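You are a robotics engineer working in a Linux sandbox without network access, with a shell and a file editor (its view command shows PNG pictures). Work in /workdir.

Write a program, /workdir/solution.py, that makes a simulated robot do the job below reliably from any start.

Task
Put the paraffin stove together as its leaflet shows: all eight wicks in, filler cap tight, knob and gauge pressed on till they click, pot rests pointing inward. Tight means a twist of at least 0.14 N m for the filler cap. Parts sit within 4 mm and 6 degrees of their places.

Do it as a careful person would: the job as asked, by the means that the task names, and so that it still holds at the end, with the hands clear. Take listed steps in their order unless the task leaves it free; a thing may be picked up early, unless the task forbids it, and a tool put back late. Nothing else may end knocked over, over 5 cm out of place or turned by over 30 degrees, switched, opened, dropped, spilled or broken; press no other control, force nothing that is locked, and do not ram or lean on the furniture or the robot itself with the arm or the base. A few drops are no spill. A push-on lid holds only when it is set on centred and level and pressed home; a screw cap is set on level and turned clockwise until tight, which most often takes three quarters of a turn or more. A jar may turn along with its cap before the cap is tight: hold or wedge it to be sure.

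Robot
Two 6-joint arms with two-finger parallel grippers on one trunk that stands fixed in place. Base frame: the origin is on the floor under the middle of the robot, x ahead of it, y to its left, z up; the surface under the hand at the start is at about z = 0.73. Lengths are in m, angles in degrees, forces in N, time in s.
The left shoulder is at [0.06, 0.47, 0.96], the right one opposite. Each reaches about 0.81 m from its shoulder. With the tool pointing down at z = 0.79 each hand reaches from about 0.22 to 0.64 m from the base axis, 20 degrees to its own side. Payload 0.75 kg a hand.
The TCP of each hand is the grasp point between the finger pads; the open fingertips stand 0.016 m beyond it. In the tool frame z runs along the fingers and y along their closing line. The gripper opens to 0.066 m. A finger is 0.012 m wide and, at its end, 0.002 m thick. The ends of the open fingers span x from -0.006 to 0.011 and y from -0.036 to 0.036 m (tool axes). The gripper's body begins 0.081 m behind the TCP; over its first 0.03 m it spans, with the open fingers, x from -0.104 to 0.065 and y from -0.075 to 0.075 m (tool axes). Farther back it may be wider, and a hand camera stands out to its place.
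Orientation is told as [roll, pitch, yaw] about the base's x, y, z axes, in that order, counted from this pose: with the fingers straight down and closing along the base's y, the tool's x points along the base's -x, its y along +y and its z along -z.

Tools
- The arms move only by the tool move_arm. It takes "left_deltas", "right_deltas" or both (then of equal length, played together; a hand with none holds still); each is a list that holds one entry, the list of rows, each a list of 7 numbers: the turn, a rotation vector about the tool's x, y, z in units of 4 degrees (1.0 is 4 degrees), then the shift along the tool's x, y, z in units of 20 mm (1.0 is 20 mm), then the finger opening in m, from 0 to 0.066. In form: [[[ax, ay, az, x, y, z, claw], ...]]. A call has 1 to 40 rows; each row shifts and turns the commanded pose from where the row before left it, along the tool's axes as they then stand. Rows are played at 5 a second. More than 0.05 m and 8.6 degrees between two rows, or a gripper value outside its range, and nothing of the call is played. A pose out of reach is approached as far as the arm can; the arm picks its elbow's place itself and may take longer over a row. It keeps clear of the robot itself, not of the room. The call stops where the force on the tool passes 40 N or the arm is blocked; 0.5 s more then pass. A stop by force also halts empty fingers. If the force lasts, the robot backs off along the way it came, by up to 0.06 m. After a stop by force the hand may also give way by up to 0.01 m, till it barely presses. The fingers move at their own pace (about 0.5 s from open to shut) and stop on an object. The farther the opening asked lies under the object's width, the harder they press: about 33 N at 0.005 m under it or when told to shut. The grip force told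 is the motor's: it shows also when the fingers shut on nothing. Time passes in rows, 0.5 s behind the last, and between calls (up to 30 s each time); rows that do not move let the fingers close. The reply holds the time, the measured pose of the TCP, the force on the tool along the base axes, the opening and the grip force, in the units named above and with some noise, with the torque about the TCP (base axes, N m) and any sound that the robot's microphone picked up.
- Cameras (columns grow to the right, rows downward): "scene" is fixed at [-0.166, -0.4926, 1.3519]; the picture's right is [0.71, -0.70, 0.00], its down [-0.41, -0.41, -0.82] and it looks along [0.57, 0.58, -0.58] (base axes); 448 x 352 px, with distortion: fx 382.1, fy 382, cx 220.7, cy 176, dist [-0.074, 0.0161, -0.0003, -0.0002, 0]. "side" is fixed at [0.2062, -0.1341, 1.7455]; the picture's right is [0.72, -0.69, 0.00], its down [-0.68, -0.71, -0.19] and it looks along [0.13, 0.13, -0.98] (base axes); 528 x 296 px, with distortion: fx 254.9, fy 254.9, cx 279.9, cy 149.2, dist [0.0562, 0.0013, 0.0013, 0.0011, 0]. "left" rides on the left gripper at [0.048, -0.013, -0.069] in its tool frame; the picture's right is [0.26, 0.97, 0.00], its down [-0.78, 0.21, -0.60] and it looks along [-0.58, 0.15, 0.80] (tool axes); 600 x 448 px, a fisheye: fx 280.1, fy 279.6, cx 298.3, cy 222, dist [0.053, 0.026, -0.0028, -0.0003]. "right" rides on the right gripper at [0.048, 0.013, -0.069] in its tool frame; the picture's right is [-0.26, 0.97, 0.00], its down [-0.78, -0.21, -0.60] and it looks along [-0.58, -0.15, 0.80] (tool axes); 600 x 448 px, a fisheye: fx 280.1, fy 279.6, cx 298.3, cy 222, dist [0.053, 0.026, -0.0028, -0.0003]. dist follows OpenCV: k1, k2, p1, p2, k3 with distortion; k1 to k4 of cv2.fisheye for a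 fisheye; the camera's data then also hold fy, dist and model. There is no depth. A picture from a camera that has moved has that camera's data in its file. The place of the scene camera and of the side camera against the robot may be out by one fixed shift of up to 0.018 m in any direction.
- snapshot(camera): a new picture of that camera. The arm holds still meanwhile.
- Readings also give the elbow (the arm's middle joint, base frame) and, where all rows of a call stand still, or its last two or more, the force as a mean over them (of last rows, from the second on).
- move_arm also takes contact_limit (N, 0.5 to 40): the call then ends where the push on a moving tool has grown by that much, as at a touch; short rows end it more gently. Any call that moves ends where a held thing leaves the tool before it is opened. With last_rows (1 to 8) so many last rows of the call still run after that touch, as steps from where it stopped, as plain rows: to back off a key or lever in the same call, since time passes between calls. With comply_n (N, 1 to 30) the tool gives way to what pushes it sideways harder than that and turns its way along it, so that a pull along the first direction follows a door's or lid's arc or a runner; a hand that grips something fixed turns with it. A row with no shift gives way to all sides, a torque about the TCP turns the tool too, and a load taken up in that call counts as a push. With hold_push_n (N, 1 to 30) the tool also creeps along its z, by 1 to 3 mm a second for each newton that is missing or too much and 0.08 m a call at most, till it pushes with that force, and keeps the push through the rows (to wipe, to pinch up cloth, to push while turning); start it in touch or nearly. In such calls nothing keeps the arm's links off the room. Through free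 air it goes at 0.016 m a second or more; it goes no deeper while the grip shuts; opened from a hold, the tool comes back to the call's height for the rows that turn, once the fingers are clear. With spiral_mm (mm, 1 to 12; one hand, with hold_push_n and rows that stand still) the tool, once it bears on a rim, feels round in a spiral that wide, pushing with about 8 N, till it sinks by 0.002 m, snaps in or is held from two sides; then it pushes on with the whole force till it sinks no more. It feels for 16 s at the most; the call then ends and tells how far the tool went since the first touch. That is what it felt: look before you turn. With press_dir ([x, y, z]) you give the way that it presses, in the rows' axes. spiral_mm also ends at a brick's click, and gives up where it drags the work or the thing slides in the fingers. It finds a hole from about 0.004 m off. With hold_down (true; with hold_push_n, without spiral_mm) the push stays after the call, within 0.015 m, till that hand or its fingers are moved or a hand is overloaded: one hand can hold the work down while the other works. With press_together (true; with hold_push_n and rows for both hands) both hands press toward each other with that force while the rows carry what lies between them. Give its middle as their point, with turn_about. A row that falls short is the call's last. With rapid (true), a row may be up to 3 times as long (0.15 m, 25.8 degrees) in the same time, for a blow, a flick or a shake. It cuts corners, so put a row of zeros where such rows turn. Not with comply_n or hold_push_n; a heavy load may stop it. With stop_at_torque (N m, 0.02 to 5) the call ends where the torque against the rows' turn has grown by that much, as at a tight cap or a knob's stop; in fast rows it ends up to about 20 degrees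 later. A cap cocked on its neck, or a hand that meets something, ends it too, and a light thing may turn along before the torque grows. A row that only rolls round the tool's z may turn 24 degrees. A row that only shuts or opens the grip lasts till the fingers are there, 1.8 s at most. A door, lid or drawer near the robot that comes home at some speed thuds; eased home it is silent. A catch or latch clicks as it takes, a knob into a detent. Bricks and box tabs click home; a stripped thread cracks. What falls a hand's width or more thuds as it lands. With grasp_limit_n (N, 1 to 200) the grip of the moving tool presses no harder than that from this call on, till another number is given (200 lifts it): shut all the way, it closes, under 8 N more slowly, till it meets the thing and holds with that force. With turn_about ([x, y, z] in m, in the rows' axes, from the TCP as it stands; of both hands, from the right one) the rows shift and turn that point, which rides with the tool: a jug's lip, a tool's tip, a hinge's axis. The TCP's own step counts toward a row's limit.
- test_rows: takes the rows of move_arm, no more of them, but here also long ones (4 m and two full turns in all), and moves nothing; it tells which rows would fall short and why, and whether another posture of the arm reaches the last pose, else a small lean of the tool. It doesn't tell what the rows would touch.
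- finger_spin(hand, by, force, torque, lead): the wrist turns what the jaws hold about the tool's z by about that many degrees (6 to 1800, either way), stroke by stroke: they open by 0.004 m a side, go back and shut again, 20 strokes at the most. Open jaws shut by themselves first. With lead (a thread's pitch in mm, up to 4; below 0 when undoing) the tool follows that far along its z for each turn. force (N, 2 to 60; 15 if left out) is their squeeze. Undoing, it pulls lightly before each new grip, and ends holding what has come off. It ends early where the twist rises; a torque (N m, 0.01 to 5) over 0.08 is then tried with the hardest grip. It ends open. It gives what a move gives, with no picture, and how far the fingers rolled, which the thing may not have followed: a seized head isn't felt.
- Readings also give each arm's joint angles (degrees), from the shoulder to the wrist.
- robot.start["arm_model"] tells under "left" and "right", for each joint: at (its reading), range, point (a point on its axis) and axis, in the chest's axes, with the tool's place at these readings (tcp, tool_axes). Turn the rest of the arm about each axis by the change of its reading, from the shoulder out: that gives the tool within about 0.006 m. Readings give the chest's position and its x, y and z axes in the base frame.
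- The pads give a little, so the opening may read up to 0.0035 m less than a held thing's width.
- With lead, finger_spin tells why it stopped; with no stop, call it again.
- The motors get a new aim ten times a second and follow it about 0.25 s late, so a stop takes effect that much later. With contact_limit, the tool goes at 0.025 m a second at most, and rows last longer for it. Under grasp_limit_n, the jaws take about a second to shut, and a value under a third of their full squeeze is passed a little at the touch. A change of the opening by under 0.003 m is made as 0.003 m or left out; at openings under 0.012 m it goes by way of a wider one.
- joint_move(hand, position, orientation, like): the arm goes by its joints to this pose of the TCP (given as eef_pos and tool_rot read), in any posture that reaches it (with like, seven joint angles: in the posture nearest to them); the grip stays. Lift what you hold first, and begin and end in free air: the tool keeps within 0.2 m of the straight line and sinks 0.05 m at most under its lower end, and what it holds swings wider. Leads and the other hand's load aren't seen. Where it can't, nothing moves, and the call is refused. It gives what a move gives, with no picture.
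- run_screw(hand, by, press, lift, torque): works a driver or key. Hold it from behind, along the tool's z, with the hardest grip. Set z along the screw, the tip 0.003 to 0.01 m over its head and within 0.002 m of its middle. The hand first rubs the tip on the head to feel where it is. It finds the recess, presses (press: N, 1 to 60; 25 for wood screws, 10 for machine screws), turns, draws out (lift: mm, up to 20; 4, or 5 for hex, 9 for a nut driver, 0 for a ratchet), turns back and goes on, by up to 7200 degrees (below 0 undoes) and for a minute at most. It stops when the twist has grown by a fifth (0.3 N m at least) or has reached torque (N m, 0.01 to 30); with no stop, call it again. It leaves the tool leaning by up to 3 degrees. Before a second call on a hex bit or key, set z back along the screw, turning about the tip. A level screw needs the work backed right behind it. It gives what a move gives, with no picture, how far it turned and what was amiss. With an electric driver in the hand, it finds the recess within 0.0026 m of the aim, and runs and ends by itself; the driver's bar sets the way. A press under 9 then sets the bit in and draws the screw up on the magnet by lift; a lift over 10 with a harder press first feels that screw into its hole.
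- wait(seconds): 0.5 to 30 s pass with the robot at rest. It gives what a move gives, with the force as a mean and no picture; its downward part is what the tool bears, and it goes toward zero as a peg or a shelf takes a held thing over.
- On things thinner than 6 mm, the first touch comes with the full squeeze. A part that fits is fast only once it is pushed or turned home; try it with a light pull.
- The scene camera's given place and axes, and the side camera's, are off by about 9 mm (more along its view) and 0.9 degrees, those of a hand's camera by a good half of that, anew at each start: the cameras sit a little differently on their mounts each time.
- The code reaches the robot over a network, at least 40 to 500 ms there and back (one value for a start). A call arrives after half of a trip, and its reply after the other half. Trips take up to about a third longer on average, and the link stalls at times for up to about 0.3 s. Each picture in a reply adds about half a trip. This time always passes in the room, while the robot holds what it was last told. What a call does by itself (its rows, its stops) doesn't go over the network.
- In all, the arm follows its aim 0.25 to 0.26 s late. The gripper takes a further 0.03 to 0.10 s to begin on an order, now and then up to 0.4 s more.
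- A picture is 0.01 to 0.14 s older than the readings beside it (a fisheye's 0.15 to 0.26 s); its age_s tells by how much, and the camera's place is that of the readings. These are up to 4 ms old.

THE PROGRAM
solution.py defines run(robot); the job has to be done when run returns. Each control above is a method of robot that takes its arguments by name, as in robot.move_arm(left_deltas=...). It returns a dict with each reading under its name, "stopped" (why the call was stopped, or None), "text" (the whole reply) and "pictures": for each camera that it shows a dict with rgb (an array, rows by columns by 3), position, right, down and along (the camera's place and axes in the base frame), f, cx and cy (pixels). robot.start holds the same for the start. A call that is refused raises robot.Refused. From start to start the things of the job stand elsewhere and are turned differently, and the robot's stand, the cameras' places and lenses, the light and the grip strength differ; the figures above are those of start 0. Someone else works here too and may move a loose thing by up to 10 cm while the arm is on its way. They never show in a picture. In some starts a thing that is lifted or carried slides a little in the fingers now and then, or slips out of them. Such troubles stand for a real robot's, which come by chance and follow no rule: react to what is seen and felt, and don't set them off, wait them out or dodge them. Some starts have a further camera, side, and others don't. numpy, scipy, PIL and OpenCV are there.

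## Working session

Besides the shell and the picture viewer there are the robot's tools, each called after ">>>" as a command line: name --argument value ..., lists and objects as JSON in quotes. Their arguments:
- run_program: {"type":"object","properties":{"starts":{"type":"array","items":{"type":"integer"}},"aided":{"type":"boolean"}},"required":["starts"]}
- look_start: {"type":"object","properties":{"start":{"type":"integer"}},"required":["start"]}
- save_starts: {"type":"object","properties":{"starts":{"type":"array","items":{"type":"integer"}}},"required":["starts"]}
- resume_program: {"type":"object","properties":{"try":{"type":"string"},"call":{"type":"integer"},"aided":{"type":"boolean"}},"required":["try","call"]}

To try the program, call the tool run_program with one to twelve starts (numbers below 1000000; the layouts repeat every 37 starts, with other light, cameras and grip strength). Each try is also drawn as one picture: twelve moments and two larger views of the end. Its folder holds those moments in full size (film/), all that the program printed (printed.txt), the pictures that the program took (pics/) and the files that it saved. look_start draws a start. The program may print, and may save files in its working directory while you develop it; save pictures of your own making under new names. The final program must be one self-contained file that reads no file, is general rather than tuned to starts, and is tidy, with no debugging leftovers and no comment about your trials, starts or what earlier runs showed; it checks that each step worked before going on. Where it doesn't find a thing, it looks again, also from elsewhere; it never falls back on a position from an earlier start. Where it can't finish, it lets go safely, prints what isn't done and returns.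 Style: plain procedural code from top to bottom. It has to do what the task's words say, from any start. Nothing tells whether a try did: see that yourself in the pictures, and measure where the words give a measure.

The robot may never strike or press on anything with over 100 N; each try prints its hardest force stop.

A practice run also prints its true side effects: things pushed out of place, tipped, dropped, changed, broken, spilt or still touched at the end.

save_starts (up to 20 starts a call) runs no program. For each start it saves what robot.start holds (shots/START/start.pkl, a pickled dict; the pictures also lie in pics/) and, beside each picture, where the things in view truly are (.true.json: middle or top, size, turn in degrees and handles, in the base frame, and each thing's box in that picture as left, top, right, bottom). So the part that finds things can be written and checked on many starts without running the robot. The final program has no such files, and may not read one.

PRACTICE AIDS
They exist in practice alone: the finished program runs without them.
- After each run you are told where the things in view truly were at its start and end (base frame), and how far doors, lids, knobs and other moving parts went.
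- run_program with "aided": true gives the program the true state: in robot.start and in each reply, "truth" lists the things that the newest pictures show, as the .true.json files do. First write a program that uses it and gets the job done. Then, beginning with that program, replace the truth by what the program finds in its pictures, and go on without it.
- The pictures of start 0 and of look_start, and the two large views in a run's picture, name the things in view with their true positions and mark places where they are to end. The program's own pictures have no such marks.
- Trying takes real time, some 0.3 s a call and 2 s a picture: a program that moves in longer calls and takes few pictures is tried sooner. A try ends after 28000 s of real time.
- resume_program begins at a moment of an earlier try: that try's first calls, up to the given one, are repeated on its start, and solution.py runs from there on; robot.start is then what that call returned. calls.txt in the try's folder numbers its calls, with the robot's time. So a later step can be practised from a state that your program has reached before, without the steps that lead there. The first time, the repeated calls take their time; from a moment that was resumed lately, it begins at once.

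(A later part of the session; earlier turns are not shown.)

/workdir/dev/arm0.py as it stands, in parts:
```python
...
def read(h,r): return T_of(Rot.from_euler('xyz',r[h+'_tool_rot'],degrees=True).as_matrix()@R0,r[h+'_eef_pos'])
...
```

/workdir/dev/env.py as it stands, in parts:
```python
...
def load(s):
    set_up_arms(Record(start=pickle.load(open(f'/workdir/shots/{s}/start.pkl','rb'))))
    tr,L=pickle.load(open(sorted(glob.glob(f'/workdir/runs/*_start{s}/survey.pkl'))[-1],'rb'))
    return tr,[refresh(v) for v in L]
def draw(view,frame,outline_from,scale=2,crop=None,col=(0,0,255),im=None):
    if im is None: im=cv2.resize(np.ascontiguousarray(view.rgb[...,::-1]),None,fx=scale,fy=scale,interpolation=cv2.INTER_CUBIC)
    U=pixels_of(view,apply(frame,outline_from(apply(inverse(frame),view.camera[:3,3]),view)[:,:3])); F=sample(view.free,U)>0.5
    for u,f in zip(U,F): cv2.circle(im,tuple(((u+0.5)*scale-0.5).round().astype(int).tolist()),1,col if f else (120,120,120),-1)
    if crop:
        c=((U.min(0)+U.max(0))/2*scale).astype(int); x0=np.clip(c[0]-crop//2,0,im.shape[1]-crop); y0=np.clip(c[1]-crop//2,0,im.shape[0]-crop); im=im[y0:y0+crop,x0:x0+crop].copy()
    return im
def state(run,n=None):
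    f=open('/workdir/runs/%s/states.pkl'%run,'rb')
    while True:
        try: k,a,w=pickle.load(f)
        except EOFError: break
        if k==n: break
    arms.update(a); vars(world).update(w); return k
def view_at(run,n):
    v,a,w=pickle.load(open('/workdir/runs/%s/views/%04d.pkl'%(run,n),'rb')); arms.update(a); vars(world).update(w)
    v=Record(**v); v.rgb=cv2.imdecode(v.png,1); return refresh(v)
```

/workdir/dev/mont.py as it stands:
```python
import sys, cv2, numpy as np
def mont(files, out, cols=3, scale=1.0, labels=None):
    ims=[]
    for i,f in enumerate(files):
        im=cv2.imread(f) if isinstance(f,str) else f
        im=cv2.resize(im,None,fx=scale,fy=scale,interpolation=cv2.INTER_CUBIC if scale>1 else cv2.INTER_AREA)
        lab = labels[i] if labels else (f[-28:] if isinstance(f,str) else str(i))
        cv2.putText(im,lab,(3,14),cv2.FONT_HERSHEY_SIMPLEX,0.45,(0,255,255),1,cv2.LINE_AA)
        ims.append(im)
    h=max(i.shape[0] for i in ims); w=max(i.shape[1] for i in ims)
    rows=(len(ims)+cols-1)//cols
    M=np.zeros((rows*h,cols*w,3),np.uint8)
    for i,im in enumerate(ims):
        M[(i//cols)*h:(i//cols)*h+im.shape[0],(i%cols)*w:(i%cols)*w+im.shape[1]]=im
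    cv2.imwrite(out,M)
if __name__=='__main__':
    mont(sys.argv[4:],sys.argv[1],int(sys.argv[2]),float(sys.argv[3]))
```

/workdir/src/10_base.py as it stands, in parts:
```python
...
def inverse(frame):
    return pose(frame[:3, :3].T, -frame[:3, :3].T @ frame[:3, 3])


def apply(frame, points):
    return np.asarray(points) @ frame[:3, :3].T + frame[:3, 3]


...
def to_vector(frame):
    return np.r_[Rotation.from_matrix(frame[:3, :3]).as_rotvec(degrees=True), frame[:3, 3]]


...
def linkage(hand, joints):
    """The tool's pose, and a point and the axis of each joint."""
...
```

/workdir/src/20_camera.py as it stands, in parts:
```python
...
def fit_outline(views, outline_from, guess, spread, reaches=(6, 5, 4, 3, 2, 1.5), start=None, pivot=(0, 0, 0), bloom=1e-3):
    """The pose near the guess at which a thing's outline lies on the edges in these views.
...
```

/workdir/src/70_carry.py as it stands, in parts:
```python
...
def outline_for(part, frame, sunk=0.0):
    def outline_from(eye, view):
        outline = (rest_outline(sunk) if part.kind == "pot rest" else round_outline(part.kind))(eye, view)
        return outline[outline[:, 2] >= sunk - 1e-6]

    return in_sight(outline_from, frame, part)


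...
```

```bash
cd /workdir; awk '$1>=390 && $1<=468' runs/027_start2/log.txt | cut -c1-110 | grep -v "dz\|lowered"; cat > /tmp/a.py <<'E'
exec(open('/workdir/dev/env.py').read())
for n in list(range(391,401))+list(range(445,456)):
    state('027_start2',n); a=arms['left']; print(n,a.joints.round(2),(a.aim-a.joints).round(2),a.lag[:,:3].ravel().round(2))
E
python3 /tmp/a.py
```

```text
 390    wick 1.00/17 [ 0.212 -0.003 -0.    -0.569 -0.011  0.014]
 390 inner sleeve left 0.09417985192955625 0.0
 393    inner sleeve 0.63/51 [ 0.  -0.   0.   0.   2.6  0.1]
 394    settle 0 [-7.4 -0.8 -1. ]
 395    settle 1 [-5.8  1.1 -1.4]
 396    settle 2 [-5.   1.5 -1.7]
 397    settle 3 [-5.1  1.8 -3.1]
 398    settle 4 [-4.3  0.6 -1.9]
 399    settle 5 [-2.8  1.1 -1.9]
 400    at grasp [ 0.4  0.9 -0.9  8.4 -1.5  3.6]
 401    width 0.0495 force 32.4
 402    lifted, width 0.0495
 404    load 0.70/47 [ 0.4 -1.1  0.   0.4  0.6  0.3]
 404    tank 0.81/48 [ 0.306 -0.267  0.279 -0.265]
 405    settle 0 [ 0.1  3.4 -4.7]
 406    settle 1 [ 3.8 -3.7  4.1]
 407    settle 2 [1.7 2.9 0.2]
 408    settle 3 [ 0.647  0.569 -0.251]
 409 truth-est [ 3.  -0.4  0.3] tilt 1
 415    tank 0.73/58 [-0.181  0.076  0.322 -0.659]
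 415    inner sleeve 0.70/45 [ 0.    -0.     0.    -0.818  0.063 -0.128]
 415 truth-est [ 2.9  0.1 -0.3] tilt 0
 415 outer sleeve left 0.47170383813429917 10.0
 417    outer sleeve 0.84/57 [-0.  -0.  -0.  -0.5  1.3 -0. ]
 418    settle 0 [-4.3  1.2 -0.9]
 419    settle 1 [-4.5  1.5 -1.3]
 420    settle 2 [-4.4  1.4 -1.4]
 421    settle 3 [-2.8  1.3 -2.1]
 422    settle 4 [-1.6  1.  -2. ]
 423    at grasp [ 0.1 -0.1 -0.   1.8  0.7  0.5]
 424    width 0.0020 force 33.4
 425    lifted, width 0.0020
 428    load 0.42/24 [ 2.4 -5.4 -0.   5.2  0.8 -0.7]
 428    tank 0.97/29 [-0.048 -0.367 -0.235  0.042]
 429    settle 0 [ 1.7  2.6 -2.9]
 430    settle 1 [ 0.5  1.7 -1.4]
 431    settle 2 [ 4.1 -3.5  5.7]
 432    settle 3 [-1.1  0.5  0.8]
 433    settle 4 [ 2.7 -0.9 -3.2]
 434    settle 5 [-2.4  2.1 -0.4]
 436 truth-est [2.2 0.4 1.5] tilt 3
 444    tank 0.90/46 [0.003 0.592 0.137 0.057]
 444    outer sleeve 0.49/23 [-0.   0.   0.   1.3  1.9 -0.3]
 444 truth-est [ 3.9 -1.2 -0.3] tilt 0
 444 heat shield left 0.1560502731167217 0.0
 446    heat shield 0.95/71 [-0.   0.  -0.  -1.6 -0.9 -0.6]
 447    settle 0 [-6.9  4.3 -3.7]
 448    settle 1 [-3.5  2.1  0.1]
 449    settle 2 [-2.4  1.9 -0.7]
 450    settle 3 [-3.1  2.1 -1.5]
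 451    settle 4 [-4.3 -0.1 -2.1]
 452    settle 5 [-3.7  0.9 -2.1]
 454    at grasp [-1.7  0.4  0.5  1.8 10.  11.4]
 455    width 0.0023 force 33.0
 456    lifted, width 0.0023
 459    load 0.48/23 [ 3.1 -3.9  0.   6.   5.5 -3. ]
 459    tank 0.92/22 [-0.06  -0.264  0.196  0.034]
 460    settle 0 [-2.3 -0.  -8. ]
 461    settle 1 [-3.4  3.2 -2.6]
 462    settle 2 [ 4.3 -6.3 -1.7]
 463    settle 3 [-1.1  3.8 -0.4]
 464    settle 4 [ 4.7 -5.1 -1.5]
 465    settle 5 [-0.3  2.3 -1.5]
 467 truth-est [-5.2 -1.6  1.5] tilt 4
391 [ 22.1  -34.37 117.47   2.63  94.56  21.93] [-1.65  2.02 -1.2  -0.32 -0.04 -3.3 ] [-0.36 -1.76  0.15 -0.12  0.36  0.73]
392 [ 28.8   14.69 114.62   1.67  48.74  -2.8 ] [-0.52  1.57 -1.44 -0.2   0.44 -1.83] [-0.36 -1.76  0.15 -0.12  0.36  0.73]
393 [50.91 43.07 42.08  1.34 93.23 75.92] [-0.07  0.    0.9   0.19 -0.53 -1.66] [-0.41 -1.64 -1.4   0.07  1.    0.51]
394 [ 28.27  17.99 115.77   2.79  44.53  -3.82] [-0.58  1.4  -0.58 -0.64  0.41 -1.32] [-0.36 -1.76 -0.01 -0.28  0.52  0.73]
395 [ 28.24  18.1  115.7    1.92  44.44  -2.72] [-0.64  1.45 -1.25 -0.42  0.53 -1.86] [-0.45 -1.76 -0.01 -0.28  0.68  0.57]
396 [ 28.24  18.2  115.61   1.65  44.43  -2.94] [-0.71  1.51 -1.32 -0.23  0.7  -2.09] [-0.52 -1.76 -0.17 -0.28  0.84  0.57]
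397 [ 27.98  18.58 115.33   2.2   44.76  -3.68] [-0.53  1.29 -1.2  -0.48  0.53 -1.51] [-0.6  -1.76 -0.33 -0.28  1.    0.57]
398 [ 28.22  18.54 115.09   1.9   44.93  -2.93] [-0.45  0.1  -1.12 -0.44  0.47 -1.71] [-0.57 -1.76 -0.49 -0.28  1.    0.57]
399 [ 28.08  18.6  114.99   1.8   44.77  -3.49] [-0.6   1.28 -1.18 -0.41  0.49 -1.64] [-0.57 -1.76 -0.65 -0.35  1.    0.57]
400 [ 28.03  21.14 116.47   2.31  41.35  -3.11] [-0.56  1.47 -0.8  -0.63  0.39 -1.54] [-0.59 -1.76 -0.81 -0.35  1.01  0.57]
445 [19.27 47.07 52.88  1.83 77.14 78.64] [ 0.21  2.26 -3.16 -0.34  1.61 -1.3 ] [-0.21 -1.43 -1.08 -0.03  0.85  0.18]
446 [50.91 43.07 42.08  1.34 93.23 75.92] [-0.07  0.    0.9   0.19 -0.53 -1.66] [-0.41 -1.64 -1.4   0.07  1.    0.51]
447 [19.55 48.54 56.81  1.99 73.32 77.83] [ 0.24  2.07 -2.98 -0.53  1.63 -1.33] [-0.05 -1.43 -1.24 -0.03  1.01  0.18]
448 [19.7  48.75 55.64  1.87 73.72 78.53] [ 0.21  2.02 -3.24 -0.51  1.4  -1.21] [-0.05 -1.43 -1.24  0.08  1.17  0.02]
449 [19.66 48.93 55.47  1.93 73.53 78.07] [ 0.3   2.01 -3.23 -0.62  1.74 -1.15] [-0.05 -1.43 -1.4   0.13  1.33  0.02]
450 [19.76 49.03 55.42  1.65 73.73 78.25] [ 0.26  2.07 -3.34 -0.43  1.7  -1.32] [-0.05 -1.43 -1.56  0.2   1.49  0.02]
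451 [19.8  49.18 55.26  2.24 73.96 78.24] [ 0.24  2.07 -3.34 -0.47  1.64 -1.32] [-0.05 -1.43 -1.72  0.22  1.65  0.02]
452 [19.81 49.39 54.87  1.9  74.28 78.04] [ 0.25  2.03 -3.11 -0.64  1.47 -1.11] [-0.05 -1.43 -1.88  0.23  1.81  0.02]
453 [19.79 49.43 54.8   1.9  74.31 78.03] [ 0.13  2.14 -3.2  -0.71  1.59 -1.1 ] [-0.05 -1.43 -2.04  0.24  1.97  0.02]
454 [19.78 51.14 57.31  1.86 71.41 77.6 ] [ 0.28  1.99 -2.43 -0.74  1.06 -0.67] [-0.05 -1.43 -2.2   0.24  2.12  0.02]
455 [19.76 51.18 57.32  1.76 71.34 77.81] [ 0.3   1.96 -2.43 -0.64  1.13 -0.88] [-0.05 -1.43 -2.2   0.24  2.12  0.02]
```

```bash
cd /workdir; python3 - <<'E'
import re
t=open('runs/027_start2/texts.txt').read().split('# ')
for b in t[1:]:
    n=int(b.split()[0])
    if n in (391,392,394,397,400,445,447,450,453,454):
        L=[l for l in b.split('\n') if not l.startswith(('right','chest'))]
        print(' | '.join(l.replace('left_','') for l in L))
E
```

```text
391 move_arm {} clock: 904.2 | eef_pos: [0.229, 0.3915, 1.0779] | tool_rot: [-3.3, -1.2, -0.4] | wrist_force: [-0.2, 0.5, -0.5] | mean force: [-0.03, -0.31, -0.06] | ft_torque: [-0.01, 0.05, 0.0] | grip_width: 0.0374 | grip_force: 0.1 | joint angles: [22.1, -34.3, 0.0, 117.4, 2.6, 94.6, 21.9] | elbow: [-0.0509, 0.515, 1.2409] | 
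392 move_arm {} clock: 908.5 | eef_pos: [0.3848, 0.2864, 0.8451] | tool_rot: [-1.2, -2.0, -30.5] | wrist_force: [-2.4, 0.4, 0.9] | mean force: [-2.67, 1.81, 1.3] | ft_torque: [0.1, 0.12, -0.02] | grip_width: 0.0624 | grip_force: 0.2 | joint angles: [28.8, 14.8, 0.0, 114.5, 1.7, 48.8, -2.8] | elbow: [0.1782, 0.4048, 1.2348] | left joints allow a turn about the tool's z of: [170.0, -170.0] | 
394 move_arm {} clock: 911.6 | eef_pos: [0.3848, 0.2876, 0.8195] | tool_rot: [-1.9, -1.8, -30.1] | wrist_force: [0.4, -0.3, 2.4] | mean force: [1.03, -0.92, 1.98] | ft_torque: [0.06, 0.09, -0.02] | grip_width: 0.0624 | grip_force: 0.1 | joint angles: [28.3, 18.1, 0.0, 115.7, 2.8, 44.6, -3.9] | elbow: [0.1922, 0.3991, 1.2269] | left joints allow a turn about the tool's z of: [170.0, -180.0] | 
397 move_arm {} clock: 917.2 | eef_pos: [0.3871, 0.2901, 0.8173] | tool_rot: [-1.5, -1.4, -30.1] | wrist_force: [-4.1, 2.0, 1.6] | mean force: [-4.21, 1.89, 0.84] | ft_torque: [-0.02, -0.11, 0.02] | grip_width: 0.0624 | grip_force: 0.0 | joint angles: [28.0, 18.7, 0.0, 115.2, 2.2, 44.8, -3.8] | elbow: [0.1951, 0.398, 1.2251] | left joints allow a turn about the tool's z of: [170.0, -180.0] | 
400 move_arm {} clock: 923.0 | eef_pos: [0.3842, 0.2914, 0.7967] | tool_rot: [-1.5, -1.1, -29.4] | wrist_force: [0.2, -0.2, 2.3] | mean force: [0.03, -0.09, 2.14] | ft_torque: [0.02, 0.15, -0.01] | grip_width: 0.0624 | grip_force: 0.1 | joint angles: [28.0, 21.3, 0.0, 116.3, 2.3, 41.5, -3.1] | elbow: [0.2051, 0.3931, 1.2179] | left joints allow a turn about the tool's z of: [170.0, -170.0] | 
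445 move_arm {} clock: 1021.0 | eef_pos: [0.5924, 0.2773, 0.8689] | tool_rot: [-3.2, 1.2, 59.7] | wrist_force: [2.2, -0.2, 1.5] | mean force: [1.76, -0.74, 1.79] | ft_torque: [0.03, 0.07, -0.02] | grip_width: 0.0121 | grip_force: 0.0 | joint angles: [19.3, 47.1, 0.0, 52.9, 1.9, 77.0, 78.6] | elbow: [0.3061, 0.3839, 1.1209] | left joints allow a turn about the tool's z of: [250.0, -90.0] | 
447 move_arm {} clock: 1024.3 | eef_pos: [0.5841, 0.2768, 0.8344] | tool_rot: [-1.7, 1.6, 58.8] | wrist_force: [2.1, -1.9, 1.3] | mean force: [2.05, -0.35, 1.72] | ft_torque: [0.01, 0.09, 0.02] | grip_width: 0.0121 | grip_force: 0.1 | joint angles: [19.5, 48.6, 0.0, 56.7, 2.0, 73.3, 77.8] | elbow: [0.3092, 0.3819, 1.114] | left joints allow a turn about the tool's z of: [250.0, -90.0] | 
450 move_arm {} clock: 1030.1 | eef_pos: [0.5877, 0.2745, 0.8367] | tool_rot: [-2.1, 1.2, 58.9] | wrist_force: [-1.1, 0.8, 1.1] | mean force: [-2.74, 0.83, 1.14] | ft_torque: [-0.01, 0.11, 0.01] | grip_width: 0.0121 | grip_force: 0.0 | joint angles: [19.8, 49.2, 0.0, 55.2, 1.7, 73.8, 78.3] | elbow: [0.3098, 0.3799, 1.1111] | left joints allow a turn about the tool's z of: [250.0, -90.0] | 
453 move_arm {} clock: 1035.6 | eef_pos: [0.5874, 0.2734, 0.8359] | tool_rot: [-1.8, 1.5, 58.7] | wrist_force: [-5.0, 1.7, -0.3] | mean force: [-5.58, 1.7, 0.67] | ft_torque: [-0.03, -0.11, 0.05] | grip_width: 0.0121 | grip_force: 0.0 | joint angles: [19.8, 49.5, 0.0, 54.8, 1.9, 74.3, 78.0] | elbow: [0.3111, 0.3799, 1.1089] | left joints allow a turn about the tool's z of: [250.0, -90.0] | 
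454 move_arm {} clock: 1037.7 | eef_pos: [0.5814, 0.2759, 0.8066] | tool_rot: [-0.5, 1.7, 58.4] | wrist_force: [-0.7, 0.5, 2.3] | mean force: [-1.15, 0.71, 1.56] | ft_torque: [0.06, 0.1, 0.0] | grip_width: 0.0121 | grip_force: 0.4 | joint angles: [19.8, 51.3, 0.0, 57.2, 1.9, 71.4, 77.6] | elbow: [0.315, 0.3779, 1.1012] | left joints allow a turn about the tool's z of: [250.0, -90.0] | 
```

```bash
cd /workdir; grep -n "STOP\|stroke" runs/021_start2/log.txt | tail -8 | cut -c1-260; cat > /tmp/a.py <<'E'
exec(open('/workdir/dev/env.py').read())
f=open('/workdir/runs/021_start2/states.pkl','rb')
while True:
    try: k,A,w=pickle.load(f)
    except EOFError: break
    a=A['left']
    if 186<k<216: print(k,a.joints.round(1),(a.aim-a.joints).round(2),(to_vector(inverse(linkage('left',a.joints)[0])@linkage('left',a.aim)[0])*[1,1,1,1e3,1e3,1e3]).round(1))
E
python3 /tmp/a.py; grep -c . runs/021_start2/log.txt; grep -l STOP runs/*/log.txt
```

```text
8: 168    stroke 6 0.0312 [0.36, 0.12, 0.05] 35.12775069592994
9: 172    stroke 7 0.0316 [0.25, 0.04, 0.07] 34.92780776574798
10: 176    stroke 8 0.0316 [-0.16, 0.02, 0.04] 35.03238101091052
11: 180    stroke 9 0.0316 [0.05, 0.01, 0.07] 34.837286411847444
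12: 184    !!  STOP stopped in row 12 (left hand): the torque grew by the amount asked; the commanded pose is now the measured one
13: 184    stroke 10 0.0308 [0.07, 0.07, -0.25] 11.227237523198143
14: 188    !!  STOP stopped in row 4 (left hand): the torque grew by the amount asked; the commanded pose is now the measured one
15: 188    stroke 11 0.0308 [0.13, 0.25, -0.27] -25.475238125657974
187 [ 41.2  42.1  73.4   1.4  62.3 131.6] [ 0.02 -1.35 -0.21 -0.15  0.06 -0.88] [  1.2   0.9   1.    3.2  -3.5 -13.2]
188 [ 41.2  42.3  73.1   1.5  62.5 121.5] [ -0.     1.66  -1.7   -0.29   0.63 -60.58] [-0.6 -0.3 60.7  0.7 -3.   7.2]
189 [ 41.2  42.3  73.2   1.5  62.2 122.4] [-0.01 -0.02 -0.1   0.    0.28 -0.91] [-0.1 -0.1  0.9 -0.2  0.2 -0.6]
190 [41.  42.5 72.7  1.2 62.8 97.1] [ 0.02  0.92 -0.6   0.07  0.08 -1.24] [-0.4  0.   1.2  0.4 -0.5  5.6]
191 [41.1 38.  68.9  1.1 71.1 97.6] [ 0.06 -1.63 -0.3   0.15 -0.01 -1.66] [  1.9   0.4   1.7   1.9  -4.1 -16.4]
193 [ 49.5  23.3 112.    1.2  42.5   4.1] [-0.35  0.83  0.44  0.21 -0.02 -1.87] [0.  1.2 1.3 5.5 2.5 7. ]
195 [ 49.6  26.9 112.3   1.3  38.8   3.9] [-0.4   0.75  0.6   0.24 -0.26 -1.83] [0.1 1.1 1.2 6.1 2.8 6.9]
196 [ 49.6  29.7 112.4   0.9  35.8   4.9] [-0.62  0.84  0.62  0.87 -0.27 -3.01] [0.4 1.2 1.7 6.9 3.2 7.4]
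197 [ 49.6  29.7 112.5   1.1  35.6   4.1] [-0.58  0.84  0.56  0.67 -0.1  -2.2 ] [0.3 1.3 1.1 7.  3.2 7.2]
198 [ 49.8  26.6 112.1   0.3  39.4   6. ] [-0.38 -1.55  0.09  0.59 -0.04 -2.29] [  0.5  -1.5   1.5  -4.8   0.8 -10.2]
200 [55.3 29.4 91.6  0.4 56.6  8.5] [-0.01  0.3   1.06  0.41 -0.27 -1.84] [ 0.2  1.1  1.6  6.7 -0.1  6.9]
202 [55.3 30.4 92.   0.8 55.4  8. ] [-0.07  0.29  1.17  0.48 -0.56 -1.75] [0.3 0.9 1.4 6.5 0.2 7.3]
203 [55.3 30.4 92.4  0.9 55.   8.6] [-0.17 -1.73  0.98  0.56 -0.27 -2.51] [ 0.6 -1.   2.   1.  -0.2 -9.6]
204 [55.3 30.3 92.7  1.1 54.8  7.8] [-0.19 -1.72  0.72  0.55  0.07 -1.82] [  0.6  -0.9   1.3   0.5  -0.1 -10.6]
205 [55.4 30.2 92.2  1.2 55.1  7.8] [-0.19 -1.7   0.39  0.58 -0.1  -2.01] [  0.6  -1.3   1.5  -2.1  -0.6 -12. ]
206 [55.3 30.3 92.3  1.3 55.3  7.8] [-0.21 -0.68  1.12  0.48 -0.38 -2.14] [ 0.4  0.1  1.6  4.   0.9 -0.7]
207 [55.3 30.3 92.7  1.  54.9  7.2] [-0.16 -0.72  0.84  0.44 -0.11 -1.79] [ 0.3  0.   1.4  3.1  0.4 -2.1]
208 [55.3 30.9 93.   1.  54.2  7.4] [-0.23  0.38  0.77  0.77 -0.24 -2.12] [0.5 1.  1.4 5.2 0.5 6.2]
209 [55.3 31.3 93.   1.3 53.8  7.3] [-0.21  0.41  0.52  0.52 -0.39 -2.04] [0.3 0.6 1.5 3.1 0.8 5.4]
210 [55.4 31.8 93.1  0.9 53.2  7.4] [-0.28  0.33  0.88  0.5  -0.32 -2.07] [0.3 0.9 1.5 5.5 1.7 6.2]
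211 [55.5 31.8 93.2  0.7 53.1  8.1] [-0.22 -0.13  0.68  0.39 -0.12 -1.68] [0.2 0.5 1.2 3.6 1.2 1.8]
212 [55.5 31.8 93.3  0.6 53.   8.7] [-0.15  0.36  0.97  0.15 -0.11 -1.45] [-0.1  1.2  1.2  6.9  1.9  6.8]
213 [55.5 31.8 93.2  0.6 53.1  9. ] [-0.13  0.81  1.36  0.13 -0.3  -1.32] [-0.2  1.9  1.1 10.2  2.5 11.9]
214 [55.6 31.8 93.2  0.6 53.1  9.9] [-0.16  1.37  1.53  0.18 -0.18 -1.77] [-0.3  2.7  1.5 13.4  3.3 16.9]
215 [55.6 31.9 93.2  0.6 53.1 10.6] [-0.14  1.83  1.83  0.18 -0.19 -1.64] [-0.5  3.4  1.4 16.8  4.  21.6]
81
runs/013_start0/log.txt
runs/013_start1/log.txt
runs/013_start2/log.txt
runs/018_start2/log.txt
runs/021_start2/log.txt
```

```bash
cd /workdir; cat > /tmp/a.py <<'E'
exec(open('/workdir/dev/env.py').read())
for run,lo,hi,st in (('021_start2',216,250,3),('027_start2',249,253,1),('027_start2',388,393,1)):
  f=open('/workdir/runs/%s/states.pkl'%run,'rb')
  while True:
    try: k,A,w=pickle.load(f)
    except EOFError: break
    a=A['left']
    if lo<k<hi and k%st==0: print(k,a.joints.round(1),(a.aim-a.joints).round(2),(to_vector(inverse(linkage('left',a.joints)[0])@linkage('left',a.aim)[0])*[1,1,1,1e3,1e3,1e3]).round(1))
E
python3 /tmp/a.py; sed -n 246,254p runs/027_start2/calls.txt | cut -c1-200; grep -i -m3 "short\|reach" runs/02[17]_start2/texts.txt | cut -c1-300
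```

```text
219 [56.1 27.7 91.  -0.1 59.7 13.8] [-0.19 -1.95  0.25  0.74 -0.08 -2.65] [  1.   -1.6   2.1  -2.3  -1.3 -14.5]
222 [ 22.  -33.8 117.3   2.7  94.6  22. ] [-1.52  1.45 -1.   -0.37 -0.08 -3.38] [-0.5  0.1  1.8 -8.3  3.6 -0.5]
225 [ 22.  -33.9 117.3   2.7  94.6  22. ] [-1.53  1.51 -1.02 -0.37 -0.12 -3.39] [-0.5  0.1  1.8 -8.6  3.5 -0.4]
228 [ 22.  -33.9 117.3   2.7  94.7  22. ] [-1.52  1.55 -1.02 -0.37 -0.16 -3.38] [-0.5  0.1  1.8 -8.8  3.4 -0.3]
231 [ 22.1 -34.1 117.4   2.6  94.7  22. ] [-1.64  1.73 -1.08 -0.33 -0.19 -3.4 ] [-0.5  0.2  1.7 -9.4  3.4  0. ]
234 [ 22.1 -34.1 117.3   2.6  94.7  22. ] [-1.61  1.74 -1.06 -0.33 -0.21 -3.37] [-0.5  0.2  1.7 -9.4  3.4  0.1]
237 [ 22.1 -34.1 117.3   2.6  94.8  22. ] [-1.62  1.75 -1.05 -0.33 -0.24 -3.39] [-0.5  0.2  1.7 -9.5  3.4  0.2]
240 [ 22.1 -34.2 117.4   2.6  94.7  22.1] [-1.68  1.83 -1.08 -0.29 -0.19 -3.43] [-0.5  0.3  1.7 -9.6  3.4  0.3]
243 [ 22.1 -34.2 117.4   2.6  94.7  22. ] [-1.62  1.85 -1.09 -0.29 -0.2  -3.38] [-0.5  0.3  1.7 -9.6  3.2  0.4]
246 [ 22.1 -34.2 117.3   2.6  94.7  22. ] [-1.62  1.84 -1.07 -0.29 -0.22 -3.38] [-0.5  0.3  1.7 -9.6  3.2  0.5]
250 [ 22.1 -34.2 117.5   2.6  94.6  22.1] [-1.69  1.87 -1.23 -0.29 -0.07 -3.44] [-0.5  0.3  1.7 -9.8  3.3 -0.4]
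252 [ 22.1 -34.2 117.5   2.6  94.6  22.1] [-1.69  1.87 -1.23 -0.29 -0.07 -3.44] [-0.5  0.3  1.7 -9.8  3.3 -0.4]
389 [ 22.1 -34.4 117.5   2.6  94.6  21.9] [-1.65  2.02 -1.2  -0.32 -0.04 -3.3 ] [-0.6  0.5  1.6 -9.8  3.3  0.4]
391 [ 22.1 -34.4 117.5   2.6  94.6  21.9] [-1.65  2.02 -1.2  -0.32 -0.04 -3.3 ] [-0.6  0.5  1.6 -9.8  3.3  0.4]
392 [ 28.8  14.7 114.6   1.7  48.7  -2.8] [-0.52  1.57 -1.44 -0.2   0.44 -1.83] [-0.1  0.6  1.4 -4.8  4.2  4.5]
246 574.1 s move_arm
247 575.8 s move_arm
248 578.6 s move_arm
249 579.0 s snapshot
250 582.9 s move_arm
251 583.3 s snapshot
252 585.8 s move_arm
253 587.8 s move_arm
254 589.9 s move_arm
```

```bash
cd /workdir; cat > /tmp/a.py <<'E'
exec(open('/workdir/dev/env.py').read())
ims=[]
for run,n in (('027_start2',417),('027_start2',428),('027_start2',444),('027_start2',459)):
    v=view_at(run,n); ims.append(np.ascontiguousarray(v.rgb[...,::-1]))
cv2.imwrite('/workdir/v/m.jpg',cv2.resize(np.vstack([np.hstack(ims[:2]),np.hstack(ims[2:])]),None,fx=1.25,fy=1.25,interpolation=cv2.INTER_CUBIC),[1,92])
E
python3 /tmp/a.py
```

```text
(no output)
```

View /workdir/v/m.jpg

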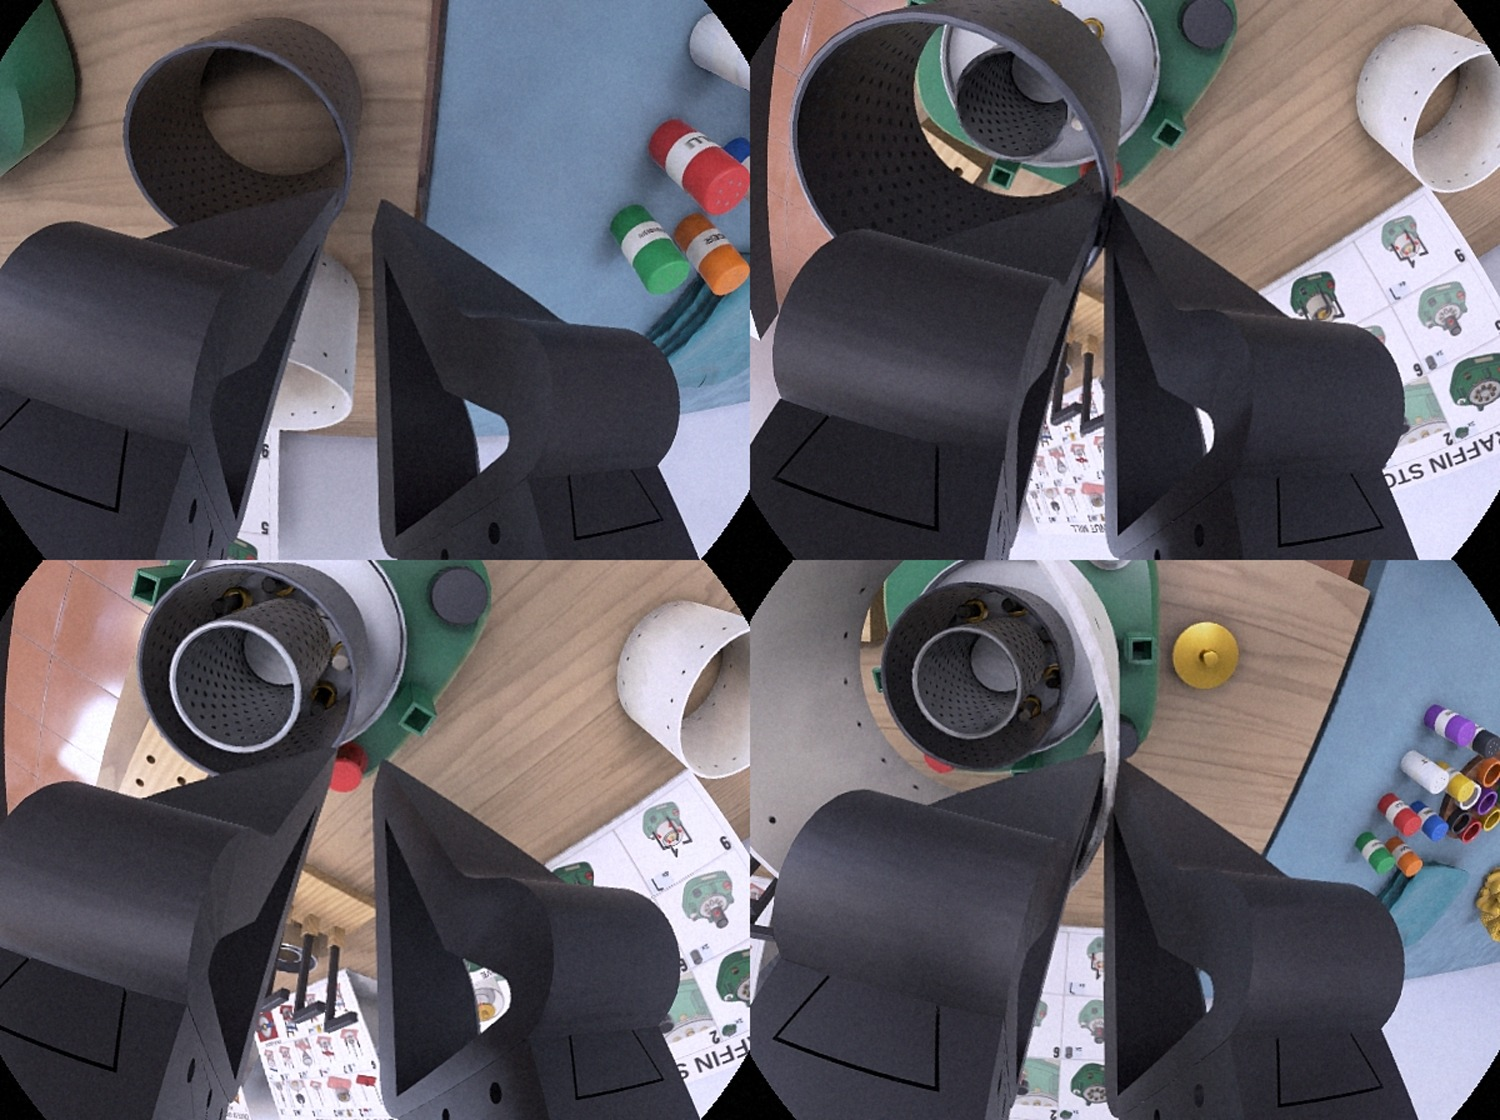

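```bash
cd /workdir; cat > /tmp/a.py <<'E'
exec(open('/workdir/dev/env.py').read())
def tr(v,name,frame,h):
    T=[t for t in v.truth if t['name']==name]
    return ((T[0]['centre']-apply(frame,[0,0,h/2]))*1000,T[0]['tilt']) if T else None
variants={'old':SHAPES['outer sleeve'].rings,
 'in':[(0.0418,0.068,'dark','all'),(0.0443,0,'dark','near'),(0.0418,0,'light','far')],
 'in+out':[(0.0418,0.068,'dark','all'),(0.0443,0.068,'any','far'),(0.0443,0,'dark','near'),(0.0418,0,'light','far')],
 'far':[(0.0418,0.068,'light','far'),(0.0443,0,'dark','near'),(0.0418,0,'light','far')]}
ims=[]
for name,r in variants.items():
  SHAPES['outer sleeve'].rings=r
  for n in (417,428,436,444):
    try: v=view_at('027_start2',n)
    except Exception: continue
    arm=arms[v.hand]; p=[p for p in world.parts if p.kind=='outer sleeve'][0]
    g=v.tool@arm.held if p.held else p.pose
    t0=time.time(); f=fit_outline([v],outline_for(p,g),g,[3,3,2,.002,.002,.002],(14,10,8,6,4,3,2,2),pivot=apply(inverse(arm.held),PINCH) if p.held else (0,0,0),bloom=0.5)
    print(name,n,'%.2f/%d'%(f.share,f.count),to_vector(inverse(g)@f.pose)*[1,1,1,1e3,1e3,1e3],tr(v,'outer sleeve',f.pose,.068),'%.2f'%(time.time()-t0))
    if name=='in+out': ims.append(draw(v,f.pose,outline_for(p,f.pose),2,crop=640))
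cv2.imwrite('/workdir/v/m.jpg',np.vstack([np.hstack(ims[:2]),np.hstack(ims[2:])]),[1,90])
E
python3 /tmp/a.py
```

```text
old 417 0.55/50 [ 1.   -0.13 -0.    0.43  0.51 -2.13] (array([ 2.94, -0.62,  2.13]), 0) 0.03
old 428 0.47/36 [-0.62  0.49  1.27  2.15 -1.11 -2.15] (array([2.31, 2.82, 2.35]), 1) 0.03
old 436 0.68/41 [-1.95  2.83  0.54 -1.87 -0.59 -0.2 ] (array([ 1.78, -0.01,  1.75]), 3) 0.02
old 444 0.53/38 [ 3.23  1.22 -0.    0.99  1.66 -2.8 ] (array([3.11, 1.04, 2.56]), 0) 0.02
in 417 0.51/55 [-0.69 -0.88 -0.   -1.46  2.15  4.09] (array([ 5.29, -3.26, -4.08]), 0) 0.03
in 428 0.74/59 [-0.54 -1.15 -0.64 -0.13 -0.22  0.39] (array([ 3.02, -0.45, -0.21]), 1) 0.03
in 436 0.86/50 [-2.2   1.28 -0.62 -2.67 -0.68  1.64] (array([ 2.53, -1.56, -0.11]), 3) 0.03
in 444 0.70/55 [ 0.52 -1.75  0.    1.31  1.21  0.46] (array([ 2.71, -0.77, -0.75]), 0) 0.03
in+out 417 0.78/100 [-0.72 -0.52 -0.    0.01  0.89 -0.89] (array([ 3.6 , -2.01,  0.9 ]), 0) 0.03
in+out 428 0.42/41 [-0.06 -1.93 -0.39  1.26 -0.76 -2.31] (array([3.33, 0.73, 2.51]), 1) 0.03
in+out 436 0.80/63 [-2.3   1.58 -0.23 -2.16 -0.83 -0.14] (array([ 2.29, -0.91,  1.67]), 3) 0.03
in+out 444 0.56/56 [ 0.18 -1.14  0.    0.67  1.01 -1.43] (array([ 2.84, -1.01,  1.14]), 0) 0.03
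far 417 0.62/55 [ 1.49  0.78  0.   -1.07  1.67  3.37] (array([ 3.9 , -1.48, -3.35]), 0) 0.03
far 428 0.66/44 [ 1.03 -0.41 -0.38 -0.3  -0.51  0.68] (array([ 3.99,  0.35, -0.5 ]), 1) 0.03
far 436 0.69/34 [-2.17  2.17 -0.37 -3.04 -0.57  3.09] (array([ 2.41, -1.48, -1.55]), 3) 0.02
far 444 0.49/32 [3.19 0.59 0.   0.43 1.28 1.92] (array([ 3.84,  0.36, -2.16]), 0) 0.02
```

View /workdir/v/m.jpg

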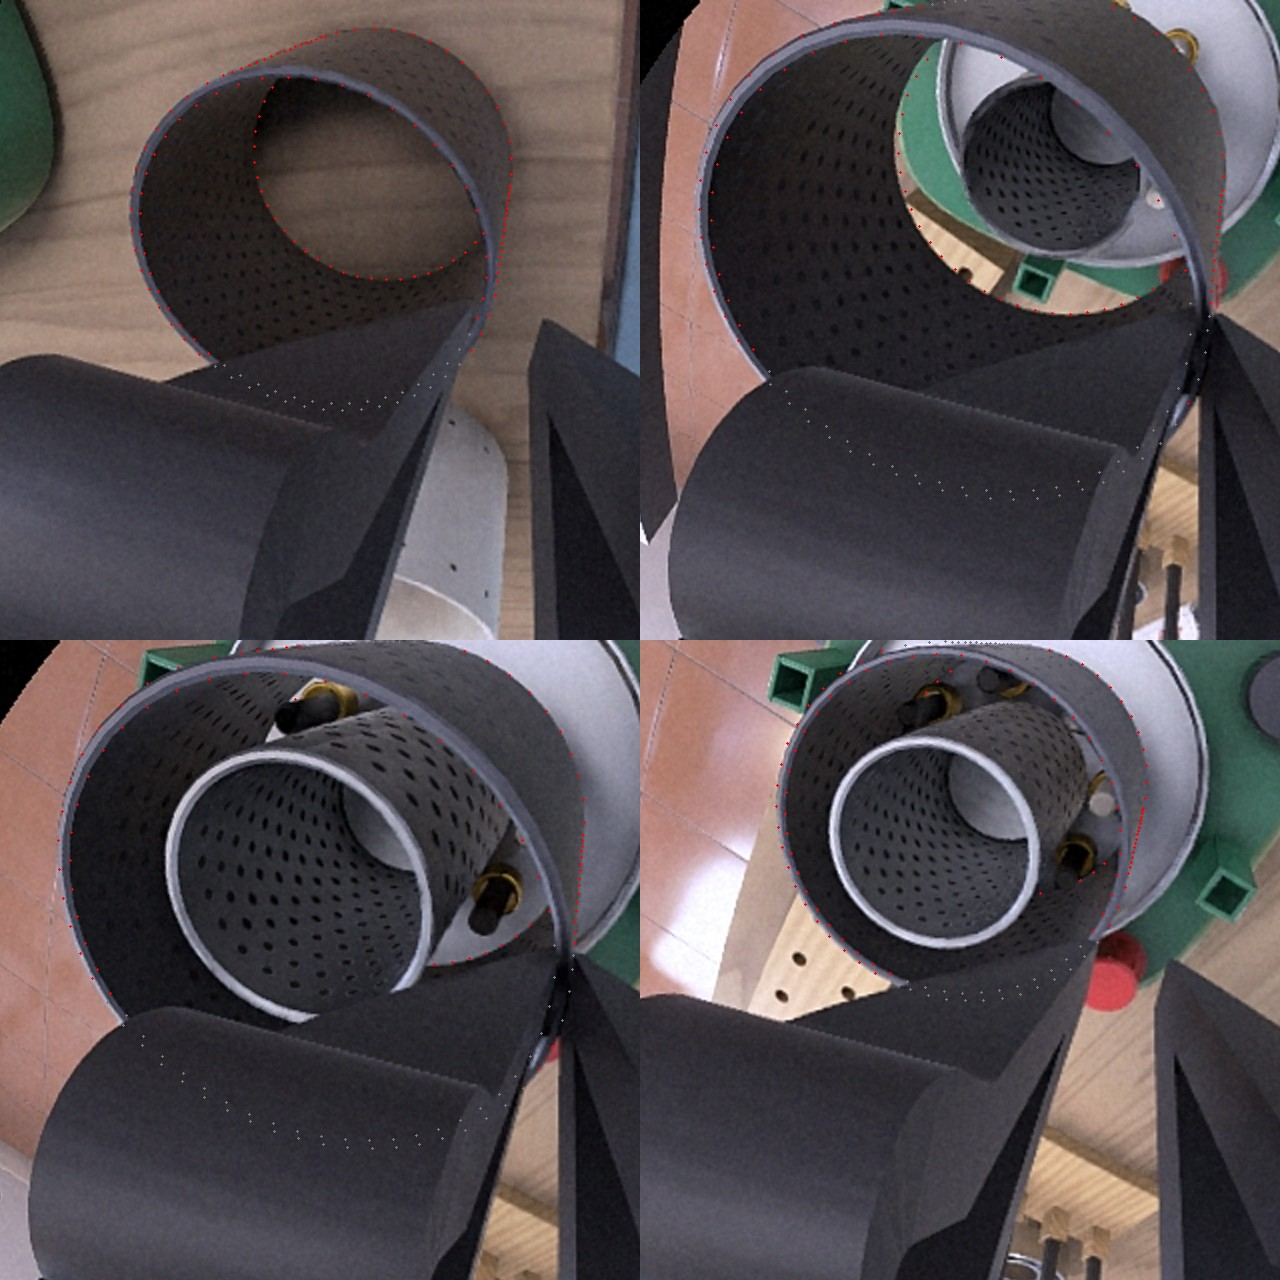

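```bash
cd /workdir; cat > /tmp/a.py <<'E'
exec(open('/workdir/dev/env.py').read())
import itertools,copy
def views(kind,ns):
    out=[]
    for n in ns:
        v=view_at('027_start2',n); arm=arms[v.hand]; p=[p for p in world.parts if p.kind==kind][0]
        g=v.tool@arm.held if p.held else p.pose
        out.append((v,p,g,apply(inverse(arm.held),PINCH) if p.held else (0,0,0),dict(arms),dict(vars(world))))
    return out
def score(kind,V):
    r=[]
    for v,p,g,piv,A,W in V:
        arms.update(A); vars(world).update(W)
        fits=[fit_outline([v],outline_for(p,g),g,[3,3,2,.003,.003,.002],rs,pivot=piv,bloom=0.3) for rs in ((14,10,8,6,4,3,2,2),(6,4,3,2,2))]
        f=max(fits,key=lambda f:f.count); r.append(f.share)
    return np.array(r)
def test(kind,ns,mk,grids):
    V=views(kind,ns); res=[]
    for ri,ro,h in itertools.product(*grids):
        s=SHAPES[kind]; s.radius=ro/1e3; s.height=h/1e3; s.rings=mk(ri/1e3,ro/1e3,h/1e3); r=score(kind,V); res.append((r.mean(),ri,ro,h,r))
    for r in sorted(res,key=lambda r:-r[0])[:5]: print(kind,'%.2f'%r[0],*r[1:])
test('outer sleeve',(417,428,436,444),lambda i,o,h:[(i,h,'dark','all'),(o,h,'any','far'),(o,0,'dark','near'),(i,0,'light','far')],[(41.6,42,42.4,42.8),(43.6,44,44.4),(66.5,68,69.5)])
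test('heat shield',(446,459,467),lambda i,o,h:[(i,h,'dark','all'),(o,h,'light','far'),(o,0,'any','near'),(i,0,'any','far')],[(57.6,58,58.4,58.8),(59.6,60,60.4),(86.5,88,89.5)])
test('inner sleeve',(393,404,409,415,436,444),lambda i,o,h:[(i,h,'dark','all'),(o,h,'light','far'),(o,0,'dark','near'),(i,0,'any','far')],[(22.6,23,23.4),(24.6,25,25.4),(72.5,74,75.5)])
E
python3 /tmp/a.py
```

```text
outer sleeve 0.74 42 44 66.5 [0.81 0.74 0.82 0.59]
outer sleeve 0.72 42 44.4 66.5 [0.82 0.73 0.74 0.61]
outer sleeve 0.72 41.6 44.4 66.5 [0.75 0.75 0.76 0.61]
outer sleeve 0.71 41.6 44 66.5 [0.82 0.69 0.74 0.6 ]
outer sleeve 0.69 42.4 44.4 66.5 [0.79 0.73 0.63 0.62]
heat shield 0.82 57.6 60 86.5 [0.96 0.89 0.6 ]
heat shield 0.79 57.6 60 88 [0.82 0.85 0.7 ]
heat shield 0.79 58 60.4 86.5 [0.96 0.9  0.51]
heat shield 0.76 57.6 60.4 86.5 [0.92 0.86 0.51]
heat shield 0.76 58 60.4 88 [0.93 0.89 0.46]
inner sleeve 0.76 23 25.4 74 [0.81 0.75 0.62 0.66 0.88 0.84]
inner sleeve 0.75 23 25.4 72.5 [0.78 0.67 0.63 0.7  0.9  0.81]
inner sleeve 0.74 23 25.4 75.5 [0.78 0.74 0.6  0.71 0.81 0.83]
inner sleeve 0.74 22.6 25 72.5 [0.64 0.77 0.65 0.67 0.9  0.81]
inner sleeve 0.73 22.6 25 74 [0.66 0.75 0.58 0.69 0.84 0.84]
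```

```bash
cd /workdir; python3 - <<'E'
import json
t=json.load(open('shots/0/pics/'+[f for f in __import__('os').listdir('shots/0/pics') if 'scene.true' in f][0]))['things']
seen=set()
for x in t:
    if x['name'] not in seen: seen.add(x['name']); print({k:v for k,v in x.items() if k!='box'})
E
sed -i '/^test(/d' /tmp/a.py; cat >> /tmp/a.py <<'E'
test('outer sleeve',(417,428,436,444),lambda i,o,h:[(i,h,'dark','all'),(o,h,'any','far'),(o,0,'dark','near'),(i,0,'light','far')],[(41.7,42,42.3),(44,44.3,44.6),(65,66,67,68)])
test('heat shield',(446,459),lambda i,o,h:[(i,h,'dark','all'),(o,h,'light','far'),(o,0,'any','near'),(i,0,'any','far')],[(57.6,58,58.4),(60,60.3,60.6),(85,86,87,88)])
E
python3 /tmp/a.py
```

```text
{'name': 'stove tank', 'centre': [0.543, -0.045, 0.78], 'size': [0.204, 0.204, 0.1], 'yaw': -81.0, 'tilt': 0, 'foot_top_z': [0.73, 0.83]}
{'name': 'stove wick', 'centre': [0.316, -0.146, 0.767], 'size': [0.008, 0.008, 0.062], 'yaw': -22.0, 'tilt': 0, 'foot_top_z': [0.736, 0.798]}
{'name': 'inner sleeve', 'centre': [0.288, 0.235, 0.767], 'size': [0.051, 0.051, 0.074], 'yaw': -102.0, 'tilt': 0, 'foot_top_z': [0.73, 0.804]}
{'name': 'outer sleeve', 'centre': [0.408, 0.17, 0.764], 'size': [0.089, 0.089, 0.068], 'yaw': 109.0, 'tilt': 0, 'foot_top_z': [0.73, 0.798]}
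{'name': 'heat shield', 'centre': [0.574, 0.218, 0.774], 'size': [0.121, 0.121, 0.088], 'yaw': -134.0, 'tilt': 0, 'foot_top_z': [0.73, 0.818]}
{'name': 'flame spreader', 'centre': [0.288, 0.158, 0.743], 'size': [0.058, 0.058, 0.026], 'yaw': -2.0, 'tilt': 0, 'foot_top_z': [0.73, 0.756]}
{'name': 'pot rest', 'centre': [0.498, -0.266, 0.819], 'size': [0.055, 0.01, 0.148], 'yaw': -75.0, 'tilt': 3, 'foot_top_z': [0.744, 0.894]}
outer sleeve 0.75 42 44.3 66 [0.8  0.78 0.77 0.65]
outer sleeve 0.75 41.7 44 66 [0.82 0.75 0.79 0.64]
outer sleeve 0.74 42.3 44.3 67 [0.78 0.75 0.82 0.62]
outer sleeve 0.74 41.7 44.3 66 [0.82 0.79 0.76 0.6 ]
outer sleeve 0.74 42 44 66 [0.8  0.72 0.82 0.61]
heat shield 0.94 58 60.6 87 [0.96 0.92]
heat shield 0.93 57.6 60 87 [0.96 0.89]
heat shield 0.92 58 60.3 87 [0.96 0.89]
heat shield 0.92 57.6 60.3 87 [0.94 0.89]
heat shield 0.91 57.6 60 86 [0.96 0.85]
```

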